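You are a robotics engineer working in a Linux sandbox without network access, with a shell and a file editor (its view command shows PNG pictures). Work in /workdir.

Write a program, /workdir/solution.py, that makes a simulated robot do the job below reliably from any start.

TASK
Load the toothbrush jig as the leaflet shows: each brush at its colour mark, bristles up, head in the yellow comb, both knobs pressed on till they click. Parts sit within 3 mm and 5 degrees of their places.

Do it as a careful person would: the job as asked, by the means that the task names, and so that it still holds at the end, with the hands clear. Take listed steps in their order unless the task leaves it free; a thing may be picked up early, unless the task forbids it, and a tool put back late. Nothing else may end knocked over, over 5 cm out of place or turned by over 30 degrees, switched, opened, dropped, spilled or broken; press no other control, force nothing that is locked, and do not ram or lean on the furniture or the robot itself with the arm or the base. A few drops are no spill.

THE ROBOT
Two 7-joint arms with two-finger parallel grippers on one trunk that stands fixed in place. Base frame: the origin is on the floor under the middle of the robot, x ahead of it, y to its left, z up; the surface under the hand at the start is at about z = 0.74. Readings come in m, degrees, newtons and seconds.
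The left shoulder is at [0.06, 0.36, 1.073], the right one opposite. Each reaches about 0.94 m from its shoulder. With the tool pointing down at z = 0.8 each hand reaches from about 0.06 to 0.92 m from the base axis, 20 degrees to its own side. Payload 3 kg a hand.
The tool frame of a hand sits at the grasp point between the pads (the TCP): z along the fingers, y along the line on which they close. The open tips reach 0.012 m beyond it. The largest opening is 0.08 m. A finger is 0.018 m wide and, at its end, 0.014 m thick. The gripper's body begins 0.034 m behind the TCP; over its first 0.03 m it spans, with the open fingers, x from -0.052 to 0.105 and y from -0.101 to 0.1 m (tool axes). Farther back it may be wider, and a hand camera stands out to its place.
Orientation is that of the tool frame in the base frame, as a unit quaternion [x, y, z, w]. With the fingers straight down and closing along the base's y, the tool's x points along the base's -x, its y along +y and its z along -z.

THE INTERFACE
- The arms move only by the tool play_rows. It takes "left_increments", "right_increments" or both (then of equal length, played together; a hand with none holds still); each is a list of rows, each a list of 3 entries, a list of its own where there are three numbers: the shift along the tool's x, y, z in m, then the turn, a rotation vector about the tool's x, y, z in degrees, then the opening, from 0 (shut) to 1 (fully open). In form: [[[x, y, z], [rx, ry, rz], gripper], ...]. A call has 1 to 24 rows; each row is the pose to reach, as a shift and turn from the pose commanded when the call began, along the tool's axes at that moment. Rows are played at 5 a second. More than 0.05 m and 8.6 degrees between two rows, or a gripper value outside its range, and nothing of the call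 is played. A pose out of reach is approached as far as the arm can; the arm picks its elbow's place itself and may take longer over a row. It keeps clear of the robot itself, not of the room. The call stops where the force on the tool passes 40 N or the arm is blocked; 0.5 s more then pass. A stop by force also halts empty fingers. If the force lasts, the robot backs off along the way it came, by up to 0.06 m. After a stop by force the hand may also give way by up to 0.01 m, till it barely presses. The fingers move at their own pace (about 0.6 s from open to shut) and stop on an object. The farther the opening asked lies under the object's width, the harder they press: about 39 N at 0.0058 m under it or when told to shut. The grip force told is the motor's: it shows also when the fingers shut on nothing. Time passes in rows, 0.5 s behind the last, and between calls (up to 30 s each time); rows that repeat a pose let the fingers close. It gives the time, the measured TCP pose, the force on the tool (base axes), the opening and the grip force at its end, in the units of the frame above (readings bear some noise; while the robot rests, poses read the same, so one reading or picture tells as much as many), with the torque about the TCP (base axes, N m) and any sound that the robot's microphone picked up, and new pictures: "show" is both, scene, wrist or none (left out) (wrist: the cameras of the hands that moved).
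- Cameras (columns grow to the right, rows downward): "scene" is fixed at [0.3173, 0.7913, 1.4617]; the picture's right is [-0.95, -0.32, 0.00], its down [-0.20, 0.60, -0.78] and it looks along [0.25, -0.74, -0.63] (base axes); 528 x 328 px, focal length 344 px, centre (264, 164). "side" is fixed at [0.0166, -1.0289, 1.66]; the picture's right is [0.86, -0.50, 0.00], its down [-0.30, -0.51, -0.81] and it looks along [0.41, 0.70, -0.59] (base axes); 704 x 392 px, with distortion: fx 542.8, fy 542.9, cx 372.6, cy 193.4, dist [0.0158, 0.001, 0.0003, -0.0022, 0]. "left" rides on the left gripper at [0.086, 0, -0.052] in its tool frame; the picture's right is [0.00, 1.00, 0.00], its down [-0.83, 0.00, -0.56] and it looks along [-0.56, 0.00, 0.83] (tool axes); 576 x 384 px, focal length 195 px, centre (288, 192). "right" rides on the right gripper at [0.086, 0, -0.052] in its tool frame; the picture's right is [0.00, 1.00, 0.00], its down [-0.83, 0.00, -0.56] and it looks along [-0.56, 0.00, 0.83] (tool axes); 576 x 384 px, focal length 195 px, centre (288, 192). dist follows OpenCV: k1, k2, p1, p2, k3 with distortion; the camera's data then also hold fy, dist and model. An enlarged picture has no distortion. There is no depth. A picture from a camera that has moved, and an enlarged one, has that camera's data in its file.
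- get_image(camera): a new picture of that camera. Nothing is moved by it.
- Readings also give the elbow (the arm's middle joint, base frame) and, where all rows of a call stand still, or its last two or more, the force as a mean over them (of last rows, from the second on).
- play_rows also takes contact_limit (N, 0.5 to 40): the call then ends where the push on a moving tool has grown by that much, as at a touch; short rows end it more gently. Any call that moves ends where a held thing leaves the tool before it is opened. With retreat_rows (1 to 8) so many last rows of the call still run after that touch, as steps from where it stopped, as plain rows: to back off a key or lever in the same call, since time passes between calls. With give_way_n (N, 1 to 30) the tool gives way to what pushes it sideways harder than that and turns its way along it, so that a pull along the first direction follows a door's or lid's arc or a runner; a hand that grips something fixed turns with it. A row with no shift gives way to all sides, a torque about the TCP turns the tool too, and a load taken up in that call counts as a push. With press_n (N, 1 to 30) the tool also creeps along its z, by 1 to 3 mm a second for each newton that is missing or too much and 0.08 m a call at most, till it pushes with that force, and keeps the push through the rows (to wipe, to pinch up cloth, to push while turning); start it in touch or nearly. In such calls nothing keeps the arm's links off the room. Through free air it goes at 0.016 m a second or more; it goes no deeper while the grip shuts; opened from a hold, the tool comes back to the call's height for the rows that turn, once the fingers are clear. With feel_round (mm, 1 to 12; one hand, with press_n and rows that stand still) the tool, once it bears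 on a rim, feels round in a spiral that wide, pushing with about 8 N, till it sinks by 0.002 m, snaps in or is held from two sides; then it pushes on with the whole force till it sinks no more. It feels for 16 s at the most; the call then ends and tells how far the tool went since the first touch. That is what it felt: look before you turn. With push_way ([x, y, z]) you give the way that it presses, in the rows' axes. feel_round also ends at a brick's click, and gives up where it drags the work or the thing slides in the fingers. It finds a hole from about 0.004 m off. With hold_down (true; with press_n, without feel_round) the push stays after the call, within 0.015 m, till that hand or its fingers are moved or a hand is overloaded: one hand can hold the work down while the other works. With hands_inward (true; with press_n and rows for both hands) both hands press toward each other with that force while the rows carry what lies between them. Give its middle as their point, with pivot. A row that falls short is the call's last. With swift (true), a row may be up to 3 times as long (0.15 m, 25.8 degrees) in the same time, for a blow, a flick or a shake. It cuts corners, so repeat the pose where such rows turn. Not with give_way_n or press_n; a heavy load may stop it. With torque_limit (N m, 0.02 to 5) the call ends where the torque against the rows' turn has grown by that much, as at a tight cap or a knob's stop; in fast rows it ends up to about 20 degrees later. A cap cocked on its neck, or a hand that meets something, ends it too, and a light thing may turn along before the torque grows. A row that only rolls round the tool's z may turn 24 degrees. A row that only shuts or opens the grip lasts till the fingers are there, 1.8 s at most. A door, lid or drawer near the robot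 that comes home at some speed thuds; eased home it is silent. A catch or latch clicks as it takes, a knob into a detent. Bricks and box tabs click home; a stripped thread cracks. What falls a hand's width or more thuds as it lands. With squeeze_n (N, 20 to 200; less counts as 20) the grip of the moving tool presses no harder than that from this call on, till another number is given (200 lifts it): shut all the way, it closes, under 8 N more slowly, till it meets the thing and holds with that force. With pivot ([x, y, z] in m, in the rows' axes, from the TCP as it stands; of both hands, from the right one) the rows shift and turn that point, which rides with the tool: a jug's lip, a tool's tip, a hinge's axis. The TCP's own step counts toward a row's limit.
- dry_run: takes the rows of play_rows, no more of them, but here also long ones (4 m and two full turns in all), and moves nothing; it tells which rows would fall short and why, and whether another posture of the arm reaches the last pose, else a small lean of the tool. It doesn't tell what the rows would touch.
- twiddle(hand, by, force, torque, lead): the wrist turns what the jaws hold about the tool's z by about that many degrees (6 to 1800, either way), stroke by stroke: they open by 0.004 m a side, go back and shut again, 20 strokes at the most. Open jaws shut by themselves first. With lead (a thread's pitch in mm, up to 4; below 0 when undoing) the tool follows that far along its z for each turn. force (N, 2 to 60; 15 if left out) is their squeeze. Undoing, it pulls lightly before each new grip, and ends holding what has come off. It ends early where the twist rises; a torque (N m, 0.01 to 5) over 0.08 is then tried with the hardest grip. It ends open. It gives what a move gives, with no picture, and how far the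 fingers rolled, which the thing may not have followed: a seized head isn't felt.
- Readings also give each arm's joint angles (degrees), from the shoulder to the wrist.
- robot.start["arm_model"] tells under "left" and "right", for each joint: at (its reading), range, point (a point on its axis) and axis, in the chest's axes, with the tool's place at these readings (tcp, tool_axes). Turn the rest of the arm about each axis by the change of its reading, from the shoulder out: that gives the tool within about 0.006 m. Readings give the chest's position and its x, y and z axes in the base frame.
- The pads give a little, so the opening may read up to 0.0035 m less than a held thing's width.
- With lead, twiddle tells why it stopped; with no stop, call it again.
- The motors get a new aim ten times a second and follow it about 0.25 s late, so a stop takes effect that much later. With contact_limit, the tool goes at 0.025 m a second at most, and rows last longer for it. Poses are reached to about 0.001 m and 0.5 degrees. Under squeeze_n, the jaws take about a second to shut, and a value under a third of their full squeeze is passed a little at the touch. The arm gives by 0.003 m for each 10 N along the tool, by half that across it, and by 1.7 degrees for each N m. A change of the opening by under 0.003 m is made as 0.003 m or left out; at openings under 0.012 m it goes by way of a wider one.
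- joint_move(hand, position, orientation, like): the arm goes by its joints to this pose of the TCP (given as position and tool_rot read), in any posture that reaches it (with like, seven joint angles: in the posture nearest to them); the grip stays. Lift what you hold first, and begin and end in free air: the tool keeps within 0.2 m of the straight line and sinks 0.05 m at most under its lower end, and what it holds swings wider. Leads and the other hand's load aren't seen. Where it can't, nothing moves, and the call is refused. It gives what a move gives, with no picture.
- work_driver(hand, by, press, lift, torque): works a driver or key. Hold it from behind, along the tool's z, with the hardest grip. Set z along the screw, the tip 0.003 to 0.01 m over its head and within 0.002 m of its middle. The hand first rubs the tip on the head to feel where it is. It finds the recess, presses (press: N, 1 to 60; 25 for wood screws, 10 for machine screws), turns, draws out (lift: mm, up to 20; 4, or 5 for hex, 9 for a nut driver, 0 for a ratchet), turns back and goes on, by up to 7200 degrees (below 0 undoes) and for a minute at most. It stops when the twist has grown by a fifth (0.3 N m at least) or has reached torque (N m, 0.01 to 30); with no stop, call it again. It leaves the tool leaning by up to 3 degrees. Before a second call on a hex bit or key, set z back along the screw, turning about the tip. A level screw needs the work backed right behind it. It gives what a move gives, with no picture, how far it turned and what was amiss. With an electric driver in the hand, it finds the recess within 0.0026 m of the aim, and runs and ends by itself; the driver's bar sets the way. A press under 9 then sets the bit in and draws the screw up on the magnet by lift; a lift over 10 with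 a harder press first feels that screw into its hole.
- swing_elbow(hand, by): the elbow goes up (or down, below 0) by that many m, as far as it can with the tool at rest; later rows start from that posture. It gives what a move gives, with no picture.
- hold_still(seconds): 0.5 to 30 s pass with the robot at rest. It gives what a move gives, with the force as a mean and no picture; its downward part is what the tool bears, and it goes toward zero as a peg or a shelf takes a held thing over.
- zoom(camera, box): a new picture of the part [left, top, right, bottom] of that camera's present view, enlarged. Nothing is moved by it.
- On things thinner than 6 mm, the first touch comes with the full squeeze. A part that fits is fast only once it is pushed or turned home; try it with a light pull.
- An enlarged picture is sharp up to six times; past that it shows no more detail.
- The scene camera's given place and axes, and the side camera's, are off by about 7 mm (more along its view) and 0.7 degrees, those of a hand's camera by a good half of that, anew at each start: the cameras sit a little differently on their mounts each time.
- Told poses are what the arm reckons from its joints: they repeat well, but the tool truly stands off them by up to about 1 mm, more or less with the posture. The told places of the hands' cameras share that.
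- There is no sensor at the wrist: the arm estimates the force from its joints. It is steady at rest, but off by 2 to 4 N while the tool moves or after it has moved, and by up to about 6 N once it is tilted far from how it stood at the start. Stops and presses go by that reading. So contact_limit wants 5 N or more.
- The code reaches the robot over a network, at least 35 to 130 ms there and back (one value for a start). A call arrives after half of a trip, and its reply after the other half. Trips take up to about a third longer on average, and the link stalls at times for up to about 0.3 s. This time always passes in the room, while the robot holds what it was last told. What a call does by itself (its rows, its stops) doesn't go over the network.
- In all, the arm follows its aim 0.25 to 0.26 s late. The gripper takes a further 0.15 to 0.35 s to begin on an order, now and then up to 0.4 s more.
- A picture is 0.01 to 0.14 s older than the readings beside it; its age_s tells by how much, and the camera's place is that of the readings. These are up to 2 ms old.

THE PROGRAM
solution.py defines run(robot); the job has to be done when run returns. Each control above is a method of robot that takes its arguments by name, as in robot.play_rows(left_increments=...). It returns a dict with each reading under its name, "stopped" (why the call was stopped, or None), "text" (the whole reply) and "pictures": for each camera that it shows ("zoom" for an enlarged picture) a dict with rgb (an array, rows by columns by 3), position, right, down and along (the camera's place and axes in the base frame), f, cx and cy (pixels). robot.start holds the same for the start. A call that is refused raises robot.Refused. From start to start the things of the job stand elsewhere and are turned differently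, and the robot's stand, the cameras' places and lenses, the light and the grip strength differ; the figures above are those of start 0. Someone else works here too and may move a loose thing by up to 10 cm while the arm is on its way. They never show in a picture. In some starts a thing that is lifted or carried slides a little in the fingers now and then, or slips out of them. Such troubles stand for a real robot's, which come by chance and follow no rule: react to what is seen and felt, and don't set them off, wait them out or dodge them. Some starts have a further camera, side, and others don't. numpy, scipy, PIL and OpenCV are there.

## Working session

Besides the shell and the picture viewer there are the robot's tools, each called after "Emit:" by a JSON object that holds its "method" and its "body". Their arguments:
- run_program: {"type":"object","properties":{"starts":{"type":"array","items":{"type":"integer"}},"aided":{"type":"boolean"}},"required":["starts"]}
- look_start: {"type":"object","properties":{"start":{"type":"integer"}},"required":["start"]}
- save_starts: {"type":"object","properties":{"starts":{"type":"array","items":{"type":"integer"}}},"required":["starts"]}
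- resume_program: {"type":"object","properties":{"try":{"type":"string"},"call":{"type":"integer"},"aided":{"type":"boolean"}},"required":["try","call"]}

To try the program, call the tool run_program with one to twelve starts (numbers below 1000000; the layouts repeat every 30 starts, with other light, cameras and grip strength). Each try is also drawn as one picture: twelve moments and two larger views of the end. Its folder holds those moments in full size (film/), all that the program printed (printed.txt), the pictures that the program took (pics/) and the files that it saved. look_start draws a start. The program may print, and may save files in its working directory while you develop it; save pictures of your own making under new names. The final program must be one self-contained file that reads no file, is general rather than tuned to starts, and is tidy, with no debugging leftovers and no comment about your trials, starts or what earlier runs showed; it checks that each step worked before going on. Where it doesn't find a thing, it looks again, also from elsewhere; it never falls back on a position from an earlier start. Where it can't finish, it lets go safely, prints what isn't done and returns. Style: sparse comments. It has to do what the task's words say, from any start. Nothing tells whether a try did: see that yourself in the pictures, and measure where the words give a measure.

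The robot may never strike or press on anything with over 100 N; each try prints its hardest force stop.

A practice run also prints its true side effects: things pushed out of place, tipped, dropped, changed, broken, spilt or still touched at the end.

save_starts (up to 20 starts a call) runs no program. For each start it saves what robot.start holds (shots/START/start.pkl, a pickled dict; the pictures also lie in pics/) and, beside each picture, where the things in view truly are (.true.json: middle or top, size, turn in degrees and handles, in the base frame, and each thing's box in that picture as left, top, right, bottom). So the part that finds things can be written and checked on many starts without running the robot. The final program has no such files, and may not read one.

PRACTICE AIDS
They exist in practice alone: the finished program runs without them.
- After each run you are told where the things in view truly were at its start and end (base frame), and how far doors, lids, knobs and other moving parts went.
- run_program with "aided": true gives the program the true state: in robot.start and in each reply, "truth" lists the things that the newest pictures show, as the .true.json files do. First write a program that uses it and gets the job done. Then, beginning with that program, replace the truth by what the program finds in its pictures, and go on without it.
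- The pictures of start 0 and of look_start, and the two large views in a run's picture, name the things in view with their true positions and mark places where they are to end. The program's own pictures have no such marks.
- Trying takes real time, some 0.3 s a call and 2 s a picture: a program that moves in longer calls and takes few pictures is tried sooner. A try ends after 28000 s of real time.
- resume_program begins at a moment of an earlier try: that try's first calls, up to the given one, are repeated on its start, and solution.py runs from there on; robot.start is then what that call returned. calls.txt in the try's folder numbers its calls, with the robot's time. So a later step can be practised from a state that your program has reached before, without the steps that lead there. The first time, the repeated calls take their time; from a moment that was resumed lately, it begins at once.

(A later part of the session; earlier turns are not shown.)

Emit:
{"method": "run_program", "body": {"starts": [84,85,86,87,88,89]}}

```text
start 84: the program ran to its end; ended at 1856 s after 964 calls; force stops 0; side effects: none; picture: runs/040_start84/film.png
truly, at the start (base frame, m): handle comb middle [0.533, 0.061, 0.753], turned -92.0 degrees; neck comb middle [0.81, 0.02, 0.753], turned -92.0 degrees; sample toothbrush middle [0.346, 0.395, 0.749], turned -82.0 degrees; sample toothbrush middle [0.524, -0.275, 0.749], turned 88.0 degrees; sample toothbrush middle [0.682, 0.427, 0.749], turned 85.0 degrees; sample toothbrush middle [0.597, -0.321, 0.749], turned 92.0 degrees; sample toothbrush middle [0.945, 0.402, 0.749], turned -130.0 degrees; sample toothbrush middle [0.725, -0.313, 0.749], turned 87.0 degrees; sample toothbrush middle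 [0.599, 0.321, 0.749], turned 66.0 degrees; sample toothbrush middle [0.815, -0.265, 0.749], turned 113.0 degrees; sample toothbrush middle [0.656, -0.288, 0.749], turned -86.0 degrees; sample toothbrush middle [0.826, 0.356, 0.749], turned -80.0 degrees; keeper bar middle [0.877, 0.05, 0.745], turned -90.0 degrees; push knob middle [0.489, 0.228, 0.749], turned 115.0 degrees; push knob middle [0.397, -0.038, 0.749], turned 112.0 degrees
truly, at the end (base frame, m): handle comb middle [0.635, 0.049, 0.763], turned -90.0 degrees; neck comb middle [0.732, 0.049, 0.763], turned -90.0 degrees; sample toothbrush middle [0.683, 0.18, 0.775], turned 0.0 degrees; sample toothbrush middle [0.684, 0.151, 0.775], turned 0.0 degrees; sample toothbrush middle [0.684, 0.122, 0.775], turned 0.0 degrees; sample toothbrush middle [0.683, 0.035, 0.775], turned 0.0 degrees; sample toothbrush middle [0.684, 0.006, 0.775], turned 0.0 degrees; sample toothbrush middle [0.683, 0.064, 0.775], turned 0.0 degrees; sample toothbrush middle [0.684, 0.093, 0.775], turned 0.0 degrees; sample toothbrush middle [0.683, -0.023, 0.775], turned 0.0 degrees; sample toothbrush middle [0.684, -0.081, 0.775], turned 0.0 degrees; sample toothbrush middle [0.683, -0.052, 0.775], turned 0.0 degrees; keeper bar middle [0.689, 0.05, 0.784], turned -90.0 degrees; push knob middle [0.689, 0.216, 0.799], turned 115.0 degrees; push knob middle [0.689, -0.116, 0.799], turned 112.0 degrees
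faults {8, 2, 4, 14} {3, 7, 15}
Looking again: the yellow comb slipped out of the fingers.
Looking again: the white brush slipped out of the fingers.
Looking again: the white brush stays askew in its seat.
Looking again: the orange brush slipped out of the fingers.
Looking again: the brass knob slipped out of the fingers.
The jig is loaded.
real 1286 cpu 217

start 85: the program ran to its end; ended at 3289 s after 1510 calls; force stops 0; side effects: none; picture: runs/040_start85/film.png
truly, at the start (base frame, m): handle comb middle [0.419, -0.002, 0.753], turned 39.0 degrees; neck comb middle [0.801, 0.04, 0.753], turned -90.0 degrees; sample toothbrush middle [0.447, 0.366, 0.749], turned 135.0 degrees; sample toothbrush middle [0.377, -0.225, 0.749], turned -34.0 degrees; sample toothbrush middle [0.674, 0.401, 0.749], turned 77.0 degrees; sample toothbrush middle [0.556, -0.364, 0.749], turned -84.0 degrees; sample toothbrush middle [0.815, 0.308, 0.749], turned -69.0 degrees; sample toothbrush middle [0.74, -0.321, 0.749], turned 72.0 degrees; sample toothbrush middle [0.57, 0.421, 0.749], turned 81.0 degrees; sample toothbrush middle [0.845, -0.288, 0.749], turned -114.0 degrees; sample toothbrush middle [0.619, -0.3, 0.749], turned -87.0 degrees; sample toothbrush middle [0.741, 0.371, 0.749], turned -90.0 degrees; keeper bar middle [0.895, 0.095, 0.745], turned -89.0 degrees; push knob middle [0.48, 0.19, 0.749], turned 141.0 degrees; push knob middle [0.56, -0.138, 0.749], turned 93.0 degrees
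truly, at the end (base frame, m): handle comb middle [0.635, 0.049, 0.763], turned 90.0 degrees; neck comb middle [0.732, 0.049, 0.763], turned 90.0 degrees; sample toothbrush middle [0.683, 0.18, 0.775], turned 0.0 degrees; sample toothbrush middle [0.683, 0.151, 0.775], turned 0.0 degrees; sample toothbrush middle [0.683, 0.122, 0.775], turned 0.0 degrees; sample toothbrush middle [0.685, 0.035, 0.775], turned 0.0 degrees; sample toothbrush middle [0.684, 0.064, 0.775], turned 0.0 degrees; sample toothbrush middle [0.684, 0.006, 0.775], turned 0.0 degrees; sample toothbrush middle [0.683, 0.093, 0.775], turned 0.0 degrees; sample toothbrush middle [0.683, -0.023, 0.775], turned 0.0 degrees; sample toothbrush middle [0.684, -0.081, 0.775], turned 0.0 degrees; sample toothbrush middle [0.683, -0.052, 0.775], turned 0.0 degrees; keeper bar middle [0.689, 0.05, 0.784], turned -90.0 degrees; push knob middle [0.689, 0.216, 0.799], turned 141.0 degrees; push knob middle [0.689, -0.116, 0.799], turned 82.0 degrees
faults {8, 1, 5, 14} {3, 11, 15}
Looking again: the yellow comb slipped out of the fingers.
Looking again: the green brush is not where it was.
Looking again: the white brush slipped out of the fingers.
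Looking again: no white brush is in sight.
Looking again: no white brush is in sight.
Looking again: no white brush is in sight.
Looking again: the orange brush slipped out of the fingers.
Looking again: the brass knob slipped out of the fingers.
The jig is loaded.
real 2437 cpu 572

start 86: the program ran to its end; ended at 3059 s after 1473 calls; force stops 22, the hardest at 58 N; side effects: none; picture: runs/040_start86/film.png
truly, at the start (base frame, m): handle comb middle [0.496, -0.002, 0.753], turned -99.0 degrees; neck comb middle [0.817, 0.088, 0.753], turned -91.0 degrees; sample toothbrush middle [0.476, 0.369, 0.749], turned 91.0 degrees; sample toothbrush middle [0.421, -0.228, 0.749], turned 171.0 degrees; sample toothbrush middle [0.678, 0.372, 0.749], turned 82.0 degrees; sample toothbrush middle [0.555, -0.308, 0.749], turned 95.0 degrees; sample toothbrush middle [0.883, 0.488, 0.749], turned -31.0 degrees; sample toothbrush middle [0.735, -0.254, 0.749], turned 96.0 degrees; sample toothbrush middle [0.536, 0.275, 0.749], turned 85.0 degrees; sample toothbrush middle [0.823, -0.302, 0.749], turned -86.0 degrees; sample toothbrush middle [0.614, -0.297, 0.749], turned -79.0 degrees; sample toothbrush middle [0.744, 0.414, 0.749], turned -80.0 degrees; keeper bar middle [0.867, 0.031, 0.745], turned -89.0 degrees; push knob middle [0.425, 0.194, 0.749], turned 148.0 degrees; push knob middle [0.429, 0.005, 0.749], turned -2.0 degrees
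truly, at the end (base frame, m): handle comb middle [0.635, 0.051, 0.763], turned -90.0 degrees; neck comb middle [0.732, 0.051, 0.763], turned 90.0 degrees; sample toothbrush middle [0.672, 0.229, 0.765], turned -92.0 degrees; sample toothbrush middle [0.683, 0.153, 0.767], turned 0.0 degrees; sample toothbrush middle [0.684, 0.123, 0.775], turned 0.0 degrees; sample toothbrush middle [0.684, 0.007, 0.775], turned 0.0 degrees; sample toothbrush middle [0.742, 0.298, 0.749], turned -25.0 degrees; sample toothbrush middle [0.684, 0.036, 0.775], turned 0.0 degrees; sample toothbrush middle [0.684, 0.065, 0.775], turned 0.0 degrees; sample toothbrush middle [0.684, -0.022, 0.775], turned 0.0 degrees; sample toothbrush middle [0.684, -0.079, 0.775], turned 0.0 degrees; sample toothbrush middle [0.684, -0.051, 0.775], turned 0.0 degrees; keeper bar middle [0.501, 0.049, 0.745], turned -90.0 degrees; push knob middle [0.425, 0.194, 0.749], turned 148.0 degrees; push knob middle [0.429, 0.005, 0.749], turned -2.0 degrees
faults {3, 12, 5, 15} {3, 13, 15}
Looking again: the blue comb slipped out of the fingers.
Looking again: the green brush slipped out of the fingers.
Looking again: the orange brush slipped out of the fingers.
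Looking again: the red bar slipped out of the fingers.
Looking again: the left hand was stopped on its way.
Looking again: the left hand was stopped on its way.
Looking again: the left hand was stopped on its way.
Looking again: the red bar slipped out of the fingers.
Looking again: the red bar slipped out of the fingers.
Looking again: the white brush stays askew in its seat.
Looking again: the green brush does not lie as it was put.
Looking again: the left hand was stopped on its way.
Giving up: the green brush could not be seated. Not loaded: green brush, white brush, red bar, brass knob, brass knob.
real 2288 cpu 463

start 87: the program ran to its end; ended at 2166 s after 1160 calls; force stops 0; side effects: none; picture: runs/040_start87/film.png
truly, at the start (base frame, m): handle comb middle [0.517, -0.083, 0.753], turned -97.0 degrees; neck comb middle [0.827, -0.054, 0.753], turned 88.0 degrees; sample toothbrush middle [0.471, 0.252, 0.749], turned -83.0 degrees; sample toothbrush middle [0.352, -0.316, 0.749], turned 82.0 degrees; sample toothbrush middle [0.691, 0.29, 0.749], turned 112.0 degrees; sample toothbrush middle [0.569, -0.374, 0.749], turned 117.0 degrees; sample toothbrush middle [0.807, 0.278, 0.749], turned -87.0 degrees; sample toothbrush middle [0.758, -0.327, 0.749], turned 90.0 degrees; sample toothbrush middle [0.537, 0.268, 0.749], turned 88.0 degrees; sample toothbrush middle [0.821, -0.34, 0.749], turned 88.0 degrees; sample toothbrush middle [0.699, -0.347, 0.749], turned -79.0 degrees; sample toothbrush middle [0.76, 0.293, 0.749], turned -92.0 degrees; keeper bar middle [0.877, -0.124, 0.745], turned -90.0 degrees; push knob middle [0.349, 0.066, 0.749], turned 94.0 degrees; push knob middle [0.454, -0.23, 0.749], turned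 -157.0 degrees
truly, at the end (base frame, m): handle comb middle [0.635, -0.05, 0.763], turned -90.0 degrees; neck comb middle [0.732, -0.049, 0.763], turned 90.0 degrees; sample toothbrush middle [0.683, 0.081, 0.775], turned 0.0 degrees; sample toothbrush middle [0.684, 0.052, 0.775], turned 0.0 degrees; sample toothbrush middle [0.683, 0.023, 0.775], turned 0.0 degrees; sample toothbrush middle [0.683, -0.093, 0.775], turned 0.0 degrees; sample toothbrush middle [0.683, -0.006, 0.775], turned 0.0 degrees; sample toothbrush middle [0.684, -0.064, 0.775], turned 0.0 degrees; sample toothbrush middle [0.683, -0.035, 0.775], turned 0.0 degrees; sample toothbrush middle [0.686, -0.122, 0.775], turned 0.0 degrees; sample toothbrush middle [0.683, -0.18, 0.775], turned 0.0 degrees; sample toothbrush middle [0.683, -0.151, 0.775], turned 0.0 degrees; keeper bar middle [0.689, -0.05, 0.784], turned 90.0 degrees; push knob middle [0.689, 0.116, 0.799], turned 96.0 degrees; push knob middle [0.689, -0.216, 0.799], turned -156.0 degrees
faults {9, 2, 4, 14} {8, 3, 14}
Looking again: the yellow comb slipped out of the fingers.
Looking again: the fingers met something beside the yellow comb.
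Looking again: the fingers met something beside the yellow comb.
Looking again: the fingers met something beside the yellow comb.
Looking again: the yellow comb slipped out of the fingers.
Looking again: the white brush slipped out of the fingers.
Looking again: the orange brush slipped out of the fingers.
Looking again: the red bar slipped out of the fingers.
Looking again: the brass knob slipped out of the fingers.
The jig is loaded.
real 1595 cpu 328

start 88: the program ran to its end; ended at 1769 s after 981 calls; force stops 0; side effects: none; picture: runs/040_start88/film.png
truly, at the start (base frame, m): handle comb middle [0.406, 0.092, 0.753], turned 14.0 degrees; neck comb middle [0.825, 0.121, 0.753], turned -90.0 degrees; sample toothbrush middle [0.472, 0.405, 0.749], turned 131.0 degrees; sample toothbrush middle [0.479, -0.25, 0.749], turned 49.0 degrees; sample toothbrush middle [0.685, 0.45, 0.749], turned 90.0 degrees; sample toothbrush middle [0.59, -0.258, 0.749], turned -80.0 degrees; sample toothbrush middle [0.861, 0.402, 0.749], turned -65.0 degrees; sample toothbrush middle [0.744, -0.24, 0.749], turned -88.0 degrees; sample toothbrush middle [0.584, 0.401, 0.749], turned 84.0 degrees; sample toothbrush middle [0.936, -0.256, 0.749], turned -145.0 degrees; sample toothbrush middle [0.693, -0.244, 0.749], turned -86.0 degrees; sample toothbrush middle [0.756, 0.4, 0.749], turned -111.0 degrees; keeper bar middle [0.878, 0.097, 0.745], turned -91.0 degrees; push knob middle [0.466, 0.223, 0.749], turned 70.0 degrees; push knob middle [0.481, -0.097, 0.749], turned -157.0 degrees
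truly, at the end (base frame, m): handle comb middle [0.635, 0.1, 0.763], turned 90.0 degrees; neck comb middle [0.732, 0.101, 0.763], turned -90.0 degrees; sample toothbrush middle [0.683, 0.231, 0.775], turned 0.0 degrees; sample toothbrush middle [0.683, 0.202, 0.775], turned 0.0 degrees; sample toothbrush middle [0.685, 0.173, 0.767], turned 0.0 degrees; sample toothbrush middle [0.683, 0.057, 0.775], turned 0.0 degrees; sample toothbrush middle [0.684, 0.144, 0.775], turned 0.0 degrees; sample toothbrush middle [0.686, 0.086, 0.775], turned 0.0 degrees; sample toothbrush middle [0.684, 0.115, 0.775], turned 0.0 degrees; sample toothbrush middle [0.683, 0.028, 0.775], turned 0.0 degrees; sample toothbrush middle [0.683, -0.03, 0.775], turned 0.0 degrees; sample toothbrush middle [0.684, -0.001, 0.775], turned 0.0 degrees; keeper bar middle [0.689, 0.1, 0.784], turned -90.0 degrees; push knob middle [0.689, 0.266, 0.799], turned 115.0 degrees; push knob middle [0.689, -0.066, 0.799], turned -157.0 degrees
faults {3, 11, 4, 15} {3, 7, 15}
Looking again: the blue comb slipped out of the fingers.
Looking again: the pink brush slipped out of the fingers.
Looking again: the right hand was stopped on its way.
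Looking again: the orange brush slipped out of the fingers.
Looking again: the red bar slipped out of the fingers.
The jig is loaded.
real 1257 cpu 203

start 89: the program ran to its end; ended at 2947 s after 1511 calls; force stops 1, the hardest at 51 N; side effects: none; picture: runs/040_start89/film.png
truly, at the start (base frame, m): handle comb middle [0.436, 0.016, 0.753], turned -44.0 degrees; neck comb middle [0.819, 0.072, 0.753], turned -95.0 degrees; sample toothbrush middle [0.342, 0.235, 0.749], turned -128.0 degrees; sample toothbrush middle [0.477, -0.257, 0.749], turned -117.0 degrees; sample toothbrush middle [0.658, 0.439, 0.749], turned 98.0 degrees; sample toothbrush middle [0.604, -0.333, 0.749], turned 90.0 degrees; sample toothbrush middle [0.844, 0.405, 0.749], turned -72.0 degrees; sample toothbrush middle [0.738, -0.297, 0.749], turned 100.0 degrees; sample toothbrush middle [0.531, 0.415, 0.749], turned 58.0 degrees; sample toothbrush middle [0.846, -0.362, 0.749], turned -131.0 degrees; sample toothbrush middle [0.66, -0.225, 0.749], turned -83.0 degrees; sample toothbrush middle [0.745, 0.346, 0.749], turned -79.0 degrees; keeper bar middle [0.877, 0.05, 0.745], turned -90.0 degrees; push knob middle [0.542, 0.273, 0.749], turned -53.0 degrees; push knob middle [0.386, -0.186, 0.749], turned -140.0 degrees
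truly, at the end (base frame, m): handle comb middle [0.635, 0.051, 0.763], turned -90.0 degrees; neck comb middle [0.732, 0.05, 0.763], turned 90.0 degrees; sample toothbrush middle [0.683, 0.181, 0.775], turned -1.0 degrees; sample toothbrush middle [0.683, 0.152, 0.775], turned 0.0 degrees; sample toothbrush middle [0.683, 0.122, 0.775], turned 0.0 degrees; sample toothbrush middle [0.683, 0.007, 0.775], turned -1.0 degrees; sample toothbrush middle [0.683, 0.065, 0.775], turned 0.0 degrees; sample toothbrush middle [0.683, 0.036, 0.775], turned -1.0 degrees; sample toothbrush middle [0.684, 0.093, 0.775], turned 0.0 degrees; sample toothbrush middle [0.683, -0.023, 0.775], turned -1.0 degrees; sample toothbrush middle [0.683, -0.081, 0.775], turned 0.0 degrees; sample toothbrush middle [0.685, -0.051, 0.775], turned -1.0 degrees; keeper bar middle [0.689, 0.049, 0.784], turned -90.0 degrees; push knob middle [0.689, 0.216, 0.799], turned -53.0 degrees; push knob middle [0.689, -0.116, 0.799], turned -141.0 degrees
faults {8, 1, 14, 6} {3, 4, 14}
Looking again: the yellow comb slipped out of the fingers.
Looking again: the yellow comb slipped out of the fingers.
Looking again: the yellow comb slipped out of the fingers.
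Looking again: the green brush did not go in.
Looking again: the green brush did not go in.
Looking again: the green brush did not go in.
Looking again: the green brush did not go in.
Looking again: the green brush is not where it was.
Looking again: the green brush slipped out of the fingers.
Looking again: the green brush slipped out of the fingers.
Looking again: the green brush slipped out of the fingers.
Looking again: the green brush slipped out of the fingers.
Looking again: the green brush did not go in.
Looking again: the white brush slipped out of the fingers.
Looking again: the pink brush slipped out of the fingers.
Looking again: the orange brush did not go in.
Looking again: the brass knob slipped out of the fingers.
The jig is loaded.
real 2226 cpu 484
```

```bash
cd /workdir/runs; grep -nE "^#" 040_start88/trace.txt | sed 's/, /,/g' | cut -c1-190 | sed -n '/DROP pink/,/DROP orange/p' | grep -E "pink|recog|trace|Looking|aim" | head -24; grep -E "check pink" 040_start88/trace.txt | cut -c1-90
```

```text
268:#  DROP pink brush [685.82,297.31,810.81,39.99,-0.15,0.07]
271:## Looking again: the pink brush slipped out of the fingers.
287:#  pink brush 0.8799999952316284 0.53 [934.92,-255.49,740.35,-144.67,-0.0,0.0]
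288:#  pink brush 0.6000000238418579 0.55 [678.94,322.47,740.35,22.57,-0.0,0.0]
303:#  trace [675.06,318.99,747.89,23.08,-4.92,-0.02]
304:#  recognise [(3,0.84,[740.0,22.0,-0.0,0.0]),(2,0.84,[744.0,22.0,-2.0,-1.0]),(3,0.81,[740.0,22.0,1.0,-2.0]),(2,0.74,[740.0,22.0,-0.0,0.0]),(0,0.68,[740.0,22.0,-0.0,0.0])]
305:#  examine pink brush [-0.0,-2.5,180.0] 0.8446 [675.14,320.43,740.39,22.18,-0.0,0.0]
306:#  handover pink brush
311:#  sight pink brush 0.63 [675.02,320.69,740.39,22.41,-0.0,0.0] [-0.02,0.29,0.0,0.23,-0.0,0.0]
319:#  gauge pink brush 0.56 [1.88,0.25,1.28,0.24,-0.52,0.0]
326:#  gauge pink brush 0.84 [-2.73,-0.46,0.0,-0.68,0.0,0.0]
330:#  gauge pink brush 0.89 [-5.09,-0.32,5.32,0.11,1.18,0.0]
346:#  trace [500.22,99.58,746.45,89.86,-3.7,-0.06]
347:#  recognise [(3,1.11,[740.0,90.0,-0.0,0.0]),(3,0.96,[741.0,90.0,0.0,1.0]),(0,0.73,[745.0,90.0,-4.0,-3.0]),(0,0.69,[740.0,90.0,-0.0,0.0]),(3,0.59,[740.0,-90.0,-0.0,0.0])]
348:#  examine pink brush [-0.0,-2.5,180.0] 1.107 [499.82,97.83,740.39,89.71,-0.0,0.0]
349:#  handover pink brush
351:#  sight pink brush 0.96 [499.78,97.88,740.39,89.65,-0.0,0.0] [0.06,0.04,0.0,-0.05,-0.0,0.0]
359:#  gauge pink brush 0.88 [-0.06,-0.46,0.0,0.19,-0.0,0.0]
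366:#  gauge pink brush 0.64 [6.99,-0.65,-4.32,-0.43,-1.87,-0.0]
370:#  gauge pink brush 0.81 [6.41,0.52,-0.0,0.57,-0.0,-0.0]
388:#  trace [500.79,79.19,746.51,89.3,-1.99,-0.02]
389:#  recognise [(1,0.91,[740.0,89.0,-0.0,0.0]),(1,0.88,[741.0,89.0,0.0,6.0]),(3,0.83,[738.0,89.0,3.0,-7.0]),(3,0.77,[740.0,90.0,-0.0,0.0]),(0,0.7,[743.0,89.0,0.0,-4.0])]
390:#  examine pink brush [0.0,-0.0,90.0] 0.9078 [501.22,78.57,740.39,88.97,-0.0,0.0]
391:#  handover pink brush
#  check pink brush 0.91 [0.19, 0.58, 0.0, 0.07, -0.0, 0.0]
#  check pink brush 0.95 [-0.21, 0.46, 0.0, 0.07, -0.0, 0.0]
#  check pink brush 0.91 [0.26, 0.43, 0.0, -0.11, -0.0, 0.0]
#  check pink brush 0.95 [-0.18, 0.65, 0.0, 0.22, -0.0, 0.0]
#  check pink brush 0.81 [0.24, -1.45, 0.0, 0.63, -0.0, 0.0]
#  check pink brush 0.96 [-0.45, -0.95, 0.0, 0.72, -0.0, 0.0]
#  check pink brush 0.73 [1.58, -2.21, -4.99, 1.08, -3.77, -0.02]
#  check pink brush 0.71 [-0.7, 0.21, 0.0, 0.09, -0.0, 0.0]
#  check pink brush 0.94 [2.56, -0.76, 0.0, 0.16, -0.0, 0.0]
#  check pink brush 0.93 [-0.32, -0.34, 0.0, -0.48, -0.0, 0.0]
```

```bash
cd /workdir/runs; grep -nE "^#" 040_start89/trace.txt | sed 's/, /,/g' | cut -c1-150 | grep -B9 "green brush did not go in" | grep -vE "unwind" | head -34
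```

```text
419:#  aim 0.72 [0.85,0.65,0.0,0.34,-0.0,0.0]
422:#  off [0.65,-0.05,1.3,-0.05,-0.23,-0.02]
426:#  check green brush 0.87 [0.22,-0.15,2.44,0.03,-4.24,-0.0]
433:#  gauge green brush 0.75 [1.43,0.37,0.0,-0.08,-0.0,-0.0]
434:#  aim 0.56 [1.0,0.53,0.0,0.33,-0.0,0.0]
437:#  off [0.3,-0.31,4.99,-0.14,0.23,-0.26]
440:#  gauge green brush 0.75 [-0.12,-0.1,0.0,-0.14,-0.0,0.0]
441:#  aim 0.61 [1.11,0.27,0.0,0.29,-0.0,0.0]
444:#  off [0.79,0.03,3.85,-0.21,-0.12,0.13]
446:## Looking again: the green brush did not go in.
--
490:#  examine green brush [0.0,-0.0,0.0] 0.8822 [499.19,106.44,740.49,-89.57,0.0,0.0]
491:#  direct green brush left -15 0 0 0.025
493:#  sight green brush 0.91 [499.19,106.2,740.49,-89.45,-0.0,0.0] [0.24,-0.0,0.0,0.12,-0.0,0.0]
499:#  gauge green brush 0.78 [0.82,0.35,0.0,0.48,0.0,-0.0]
500:#  aim 0.71 [0.72,0.56,0.0,0.29,-0.0,0.0]
503:#  off [0.57,0.08,5.38,-0.2,-0.28,0.18]
506:#  gauge green brush 0.79 [0.69,-0.23,0.67,-0.51,-5.18,0.0]
507:#  aim 0.72 [0.75,0.69,0.0,0.34,-0.0,0.0]
510:#  off [0.87,0.39,3.68,0.06,-0.11,-0.06]
512:## Looking again: the green brush did not go in.
--
566:#  aim 0.71 [0.95,0.78,0.0,0.35,-0.0,0.0]
569:#  off [0.82,-0.69,1.67,0.16,-0.1,-0.17]
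573:#  check green brush 0.86 [0.72,-0.45,2.49,0.37,-4.15,-0.0]
580:#  gauge green brush 0.75 [1.85,0.31,0.0,-0.23,0.0,0.0]
581:#  aim 0.56 [1.65,0.68,0.0,0.63,-0.0,0.0]
584:#  off [0.94,-0.4,4.9,0.14,-0.14,0.31]
587:#  gauge green brush 0.74 [-0.05,0.02,0.0,-0.08,-0.0,0.0]
588:#  aim 0.54 [1.61,0.9,0.0,0.57,-0.0,0.0]
591:#  off [0.78,-0.57,4.73,0.13,-0.07,0.07]
593:## Looking again: the green brush did not go in.
--
645:#  aim 0.73 [0.96,0.85,0.0,0.44,-0.0,0.0]
```

```bash
cd /workdir/runs; grep -nE "^#" 040_start88/trace.txt | sed 's/, /,/g' | cut -c1-150 | sed -n '/^391:/,$p' | grep -E "pink|recog|Looking|DROP" | sed -n '1,48p'; echo; grep -nE "^#" 040_start89/trace.txt | sed 's/, /,/g' | cut -c1-150 | grep -E "check .* comb|DROP|BACK"
```

```text
391:#  handover pink brush
393:#  sight pink brush 0.88 [501.49,78.37,740.39,88.97,-0.0,0.0] [-0.2,-0.28,0.0,0.0,-0.0,0.0]
401:#  gauge pink brush 0.86 [0.15,-0.89,0.0,-0.61,0.0,-0.0]
408:#  gauge pink brush 0.87 [0.17,-0.11,0.0,-0.39,-0.0,-0.0]
418:## Looking again: the right hand was stopped on its way.
420:#  gauge pink brush 0.87 [0.11,-0.12,0.0,0.35,-0.0,0.0]
428:#  gauge pink brush 0.87 [0.4,-0.05,-0.0,-0.09,0.0,-0.0]
448:#  pink brush 0.9100000262260437 0.68 [500.02,52.57,740.35,-89.99,-0.0,0.0]
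449:#  pink brush 0.8799999952316284 0.56 [934.62,-255.23,740.35,-145.05,-0.0,0.0]
466:#  direct pink brush left -8 0 0 0.025
468:#  sight pink brush 0.91 [500.59,52.2,740.39,-90.23,-0.0,0.0] [0.37,0.58,0.0,-0.25,-0.0,0.0]
474:#  gauge pink brush 0.91 [0.29,-0.09,0.0,-0.09,-0.0,0.0]
482:#  check pink brush 0.91 [0.19,0.58,0.0,0.07,-0.0,0.0]
574:#  relay pink brush right 40 24 0 0 0.025 [780.0,-212.67,740.35,-90.0,-0.0,0.0]
576:#  sight pink brush 0.91 [935.6,-255.48,740.32,-144.99,-0.0,0.0] [-0.66,0.77,0.0,0.06,-0.0,0.0]
581:#  gauge pink brush 0.91 [1.57,-0.04,-0.17,-0.05,-1.09,-0.0]
585:#  gauge pink brush 0.85 [0.55,-0.64,0.0,0.33,0.0,-0.0]
592:#  direct pink brush right -8 0 0 0.025
594:#  sight pink brush 0.95 [781.52,-212.04,740.32,-90.42,-0.0,0.0] [-0.62,1.52,0.0,-0.42,-0.0,0.0]
600:#  gauge pink brush 0.91 [-0.1,-0.08,0.0,-0.07,0.0,-0.0]
608:#  check pink brush 0.95 [-0.21,0.46,0.0,0.07,-0.0,0.0]
637:#  DROP orange brush [690.72,-126.84,811.81,-37.81,0.04,0.11]
640:## Looking again: the orange brush slipped out of the fingers.
667:#  recognise [(0,0.96,[740.0,-32.0,-0.0,0.0]),(3,0.92,[738.0,-32.0,3.0,8.0]),(0,0.91,[741.0,-33.0,-1.0,4.0]),(3,0.86,[740.0,-32.0,-0.0,0.0]),(2,0.
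679:#  check pink brush 0.91 [0.26,0.43,0.0,-0.11,-0.0,0.0]
694:#  check pink brush 0.95 [-0.18,0.65,0.0,0.22,-0.0,0.0]
753:#  check pink brush 0.81 [0.24,-1.45,0.0,0.63,-0.0,0.0]
767:#  check pink brush 0.96 [-0.45,-0.95,0.0,0.72,-0.0,0.0]
798:#  recognise [(0,0.83,[742.0,90.0,-0.0,5.0]),(0,0.83,[742.0,-90.0,0.0,-5.0]),(0,0.8,[740.0,90.0,-0.0,0.0]),(0,0.8,[740.0,-90.0,-0.0,0.0]),(1,0.33,
809:#  DROP red bar [748.84,129.9,815.57,90.08,-0.05,0.01]
812:## Looking again: the red bar slipped out of the fingers.
836:#  recognise [(0,0.69,[779.0,90.0,-0.0,-19.0]),(0,0.69,[779.0,-90.0,0.0,19.0]),(1,0.51,[776.0,90.0,-0.0,8.0]),(1,0.51,[776.0,-90.0,0.0,-8.0]),(0,0
861:#  recognise [(0,0.72,[743.0,90.0,0.0,-4.0]),(0,0.72,[743.0,-90.0,-0.0,4.0]),(0,0.66,[740.0,90.0,-0.0,0.0]),(0,0.66,[740.0,-90.0,-0.0,0.0]),(1,0.5
905:#  check pink brush 0.73 [1.58,-2.21,-4.99,1.08,-3.77,-0.02]
912:#  gauge pink brush 0.6 [5.44,-0.56,-0.0,0.44,-0.0,0.0]
920:#  check pink brush 0.71 [-0.7,0.21,0.0,0.09,-0.0,0.0]
975:#  check pink brush 0.94 [2.56,-0.76,0.0,0.16,-0.0,0.0]
983:#  gauge pink brush 0.89 [0.09,-0.09,-0.0,0.52,-0.0,-0.0]
991:#  check pink brush 0.93 [-0.32,-0.34,0.0,-0.48,-0.0,0.0]

67:#  check blue comb 0.93 [-0.33,-0.52,0.0,0.06,-0.0,0.0]
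95:#  DROP yellow comb [682.4,50.62,811.09,-90.0,-0.0,0.0]
182:#  check yellow comb 0.9 [2.0,-0.53,0.0,-0.05,-0.0,0.0]
183:#  BACK yellow comb
270:#  check yellow comb 0.89 [2.2,-0.99,0.0,-0.04,-0.0,0.0]
402:#  check yellow comb 0.9 [-0.0,-1.03,0.0,-0.16,-0.0,0.0]
1136:#  DROP white brush [710.34,-112.78,812.36,45.43,-0.24,0.27]
1258:#  DROP pink brush [745.39,-151.8,811.99,-48.67,0.26,0.01]
1531:#  BACK orange brush
1553:#  BACK green brush
1697:#  DROP brass knob [568.36,-143.4,813.32,0.0,-0.11,0.0]
```

```bash
cd /workdir/dev && ls -la && wc -l p*.py && cat final.py
```

```text
total 276
drwxr-xr-x 6 agent agent  4096 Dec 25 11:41 .
drwxr-xr-x 8 agent agent  4096 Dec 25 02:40 ..
-rw-r--r-- 1 agent agent  1853 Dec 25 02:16 base0.py
-rw-r--r-- 1 agent agent   632 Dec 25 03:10 bm.npy
-rw-r--r-- 1 agent agent  3690 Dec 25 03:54 bm.py
-rwxr-xr-x 1 agent agent   166 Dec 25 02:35 build.sh
-rw-r--r-- 1 agent agent   176 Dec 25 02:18 cal0.npy
-rw-r--r-- 1 agent agent  1591 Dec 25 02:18 cal1.py
-rw-r--r-- 1 agent agent 10640 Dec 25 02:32 cal2.pkl
-rw-r--r-- 1 agent agent  3777 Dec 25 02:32 cal2.py
-rw-r--r-- 1 agent agent  2578 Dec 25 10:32 devlog.py
-rw-r--r-- 1 agent agent   134 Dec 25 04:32 ed.py
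-rw-r--r-- 1 agent agent   302 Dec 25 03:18 errs.py
-rw-r--r-- 1 agent agent  1731 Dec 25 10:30 final.py
-rw-r--r-- 1 agent agent   799 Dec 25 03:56 gb.py
-rw-r--r-- 1 agent agent  1747 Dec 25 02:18 geo.py
-rw-r--r-- 1 agent agent   527 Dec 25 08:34 gv.py
-rw-r--r-- 1 agent agent   286 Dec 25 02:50 jy.pkl
-rw-r--r-- 1 agent agent  2150 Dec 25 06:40 mg.py
-rw-r--r-- 1 agent agent   840 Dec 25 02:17 mont.py
-rw-r--r-- 1 agent agent  2612 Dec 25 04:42 off.py
-rw-r--r-- 1 agent agent  3973 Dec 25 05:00 p1_geometry.py
-rw-r--r-- 1 agent agent  7255 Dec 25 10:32 p2_shapes.py
-rw-r--r-- 1 agent agent 24572 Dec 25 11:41 p3_vision.py
-rw-r--r-- 1 agent agent  8159 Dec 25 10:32 p4_hand.py
-rw-r--r-- 1 agent agent 12947 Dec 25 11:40 p5_plan.py
-rw-r--r-- 1 agent agent 29740 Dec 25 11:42 p6_job.py
-rw-r--r-- 1 agent agent  1248 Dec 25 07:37 rm.py
-rw-r--r-- 1 agent agent   714 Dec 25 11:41 rq.py
-rw-r--r-- 1 agent agent   734 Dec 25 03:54 sb.py
-rwxr-xr-x 1 agent agent   514 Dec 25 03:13 sm.sh
-rw-r--r-- 1 agent agent   255 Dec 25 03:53 t1.py
-rw-r--r-- 1 agent agent   283 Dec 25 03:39 t_a.py
-rw-r--r-- 1 agent agent   322 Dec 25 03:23 t_b.py
-rw-r--r-- 1 agent agent  2174 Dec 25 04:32 t_drop.py
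-rw-r--r-- 1 agent agent  1287 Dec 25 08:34 t_fail.py
-rw-r--r-- 1 agent agent  1536 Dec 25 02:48 t_survey.py
-rw-r--r-- 1 agent agent   786 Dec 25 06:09 t_tow.py
-rw-r--r-- 1 agent agent  1130 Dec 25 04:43 t_turn.py
-rw-r--r-- 1 agent agent   711 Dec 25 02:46 td.py
-rw-r--r-- 1 agent agent   506 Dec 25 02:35 tj.py
-rw-r--r-- 1 agent agent  1522 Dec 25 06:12 tp.py
-rw-r--r-- 1 agent agent   762 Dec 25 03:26 tq.py
-rwxr-xr-x 1 agent agent   210 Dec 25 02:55 tr.sh
drwxr-xr-x 2 agent agent  4096 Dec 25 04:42 v1
drwxr-xr-x 2 agent agent  4096 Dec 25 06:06 v2
drwxr-xr-x 2 agent agent  4096 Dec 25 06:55 v3
drwxr-xr-x 2 agent agent  4096 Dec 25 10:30 v4
-rw-r--r-- 1 agent agent   675 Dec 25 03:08 vf.py
-rw-r--r-- 1 agent agent   203 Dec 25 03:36 vv.py
  116 p1_geometry.py
  137 p2_shapes.py
  469 p3_vision.py
  173 p4_hand.py
  244 p5_plan.py
  600 p6_job.py
 1739 total
import ast,glob,re
src=''.join(open(f).read().rstrip('\n')+'\n\n\n' for f in sorted(glob.glob('p[0-9]*.py')))
L=src.split('\n'); drop=set()
for n in ast.walk(ast.parse(src)):
    if isinstance(n,(ast.Expr,ast.Assign)):
        t=ast.get_source_segment(src,n)
        if t.startswith(('note(','TAG[','EXTRA.')): drop|=set(range(n.lineno-1,n.end_lineno))
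out='\n'.join(l for i,l in enumerate(L) if i not in drop).rstrip('\n')+'\n'
ast.parse(out); open('../solution.py','w').write(out)
words=re.findall(r'[A-Za-z_]\w*',out)
import collections; c=collections.Counter(words)
names=set()
for n in ast.walk(ast.parse(out)):
    if isinstance(n,(ast.FunctionDef,ast.ClassDef)): names.add(n.name)
    if isinstance(n,ast.Name) and isinstance(n.ctx,ast.Store): names.add(n.id)
    if isinstance(n,ast.Attribute) and isinstance(n.ctx,ast.Store): names.add(n.attr)
    if isinstance(n,ast.arg): names.add(n.arg)
loads={n.id for n in ast.walk(ast.parse(out)) if isinstance(n,ast.Name) and isinstance(n.ctx,ast.Load)}|{n.attr for n in ast.walk(ast.parse(out)) if isinstance(n,ast.Attribute) and isinstance(n.ctx,ast.Load)}
print('never read:',sorted(names-loads))
for f in ast.walk(ast.parse(out)):
    if isinstance(f,ast.FunctionDef):
        st={n.id for n in ast.walk(f) if isinstance(n,ast.Name) and isinstance(n.ctx,ast.Store)}|{a.arg for a in f.args.args}
        ld={n.id for n in ast.walk(f) if isinstance(n,ast.Name) and isinstance(n.ctx,ast.Load)}
        if st-ld-{'_','self'}: print('unused local',f.name,st-ld-{'_'})
print(len(out.split('\n')),'lines; long:',[(i+1,len(l)) for i,l in enumerate(out.split('\n')) if len(l)>120])
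print([w for w in ('note','show','TAG','EXTRA','open','pickle') if re.search(r'\b'+w+r'\b[(\[.]',out)])
```

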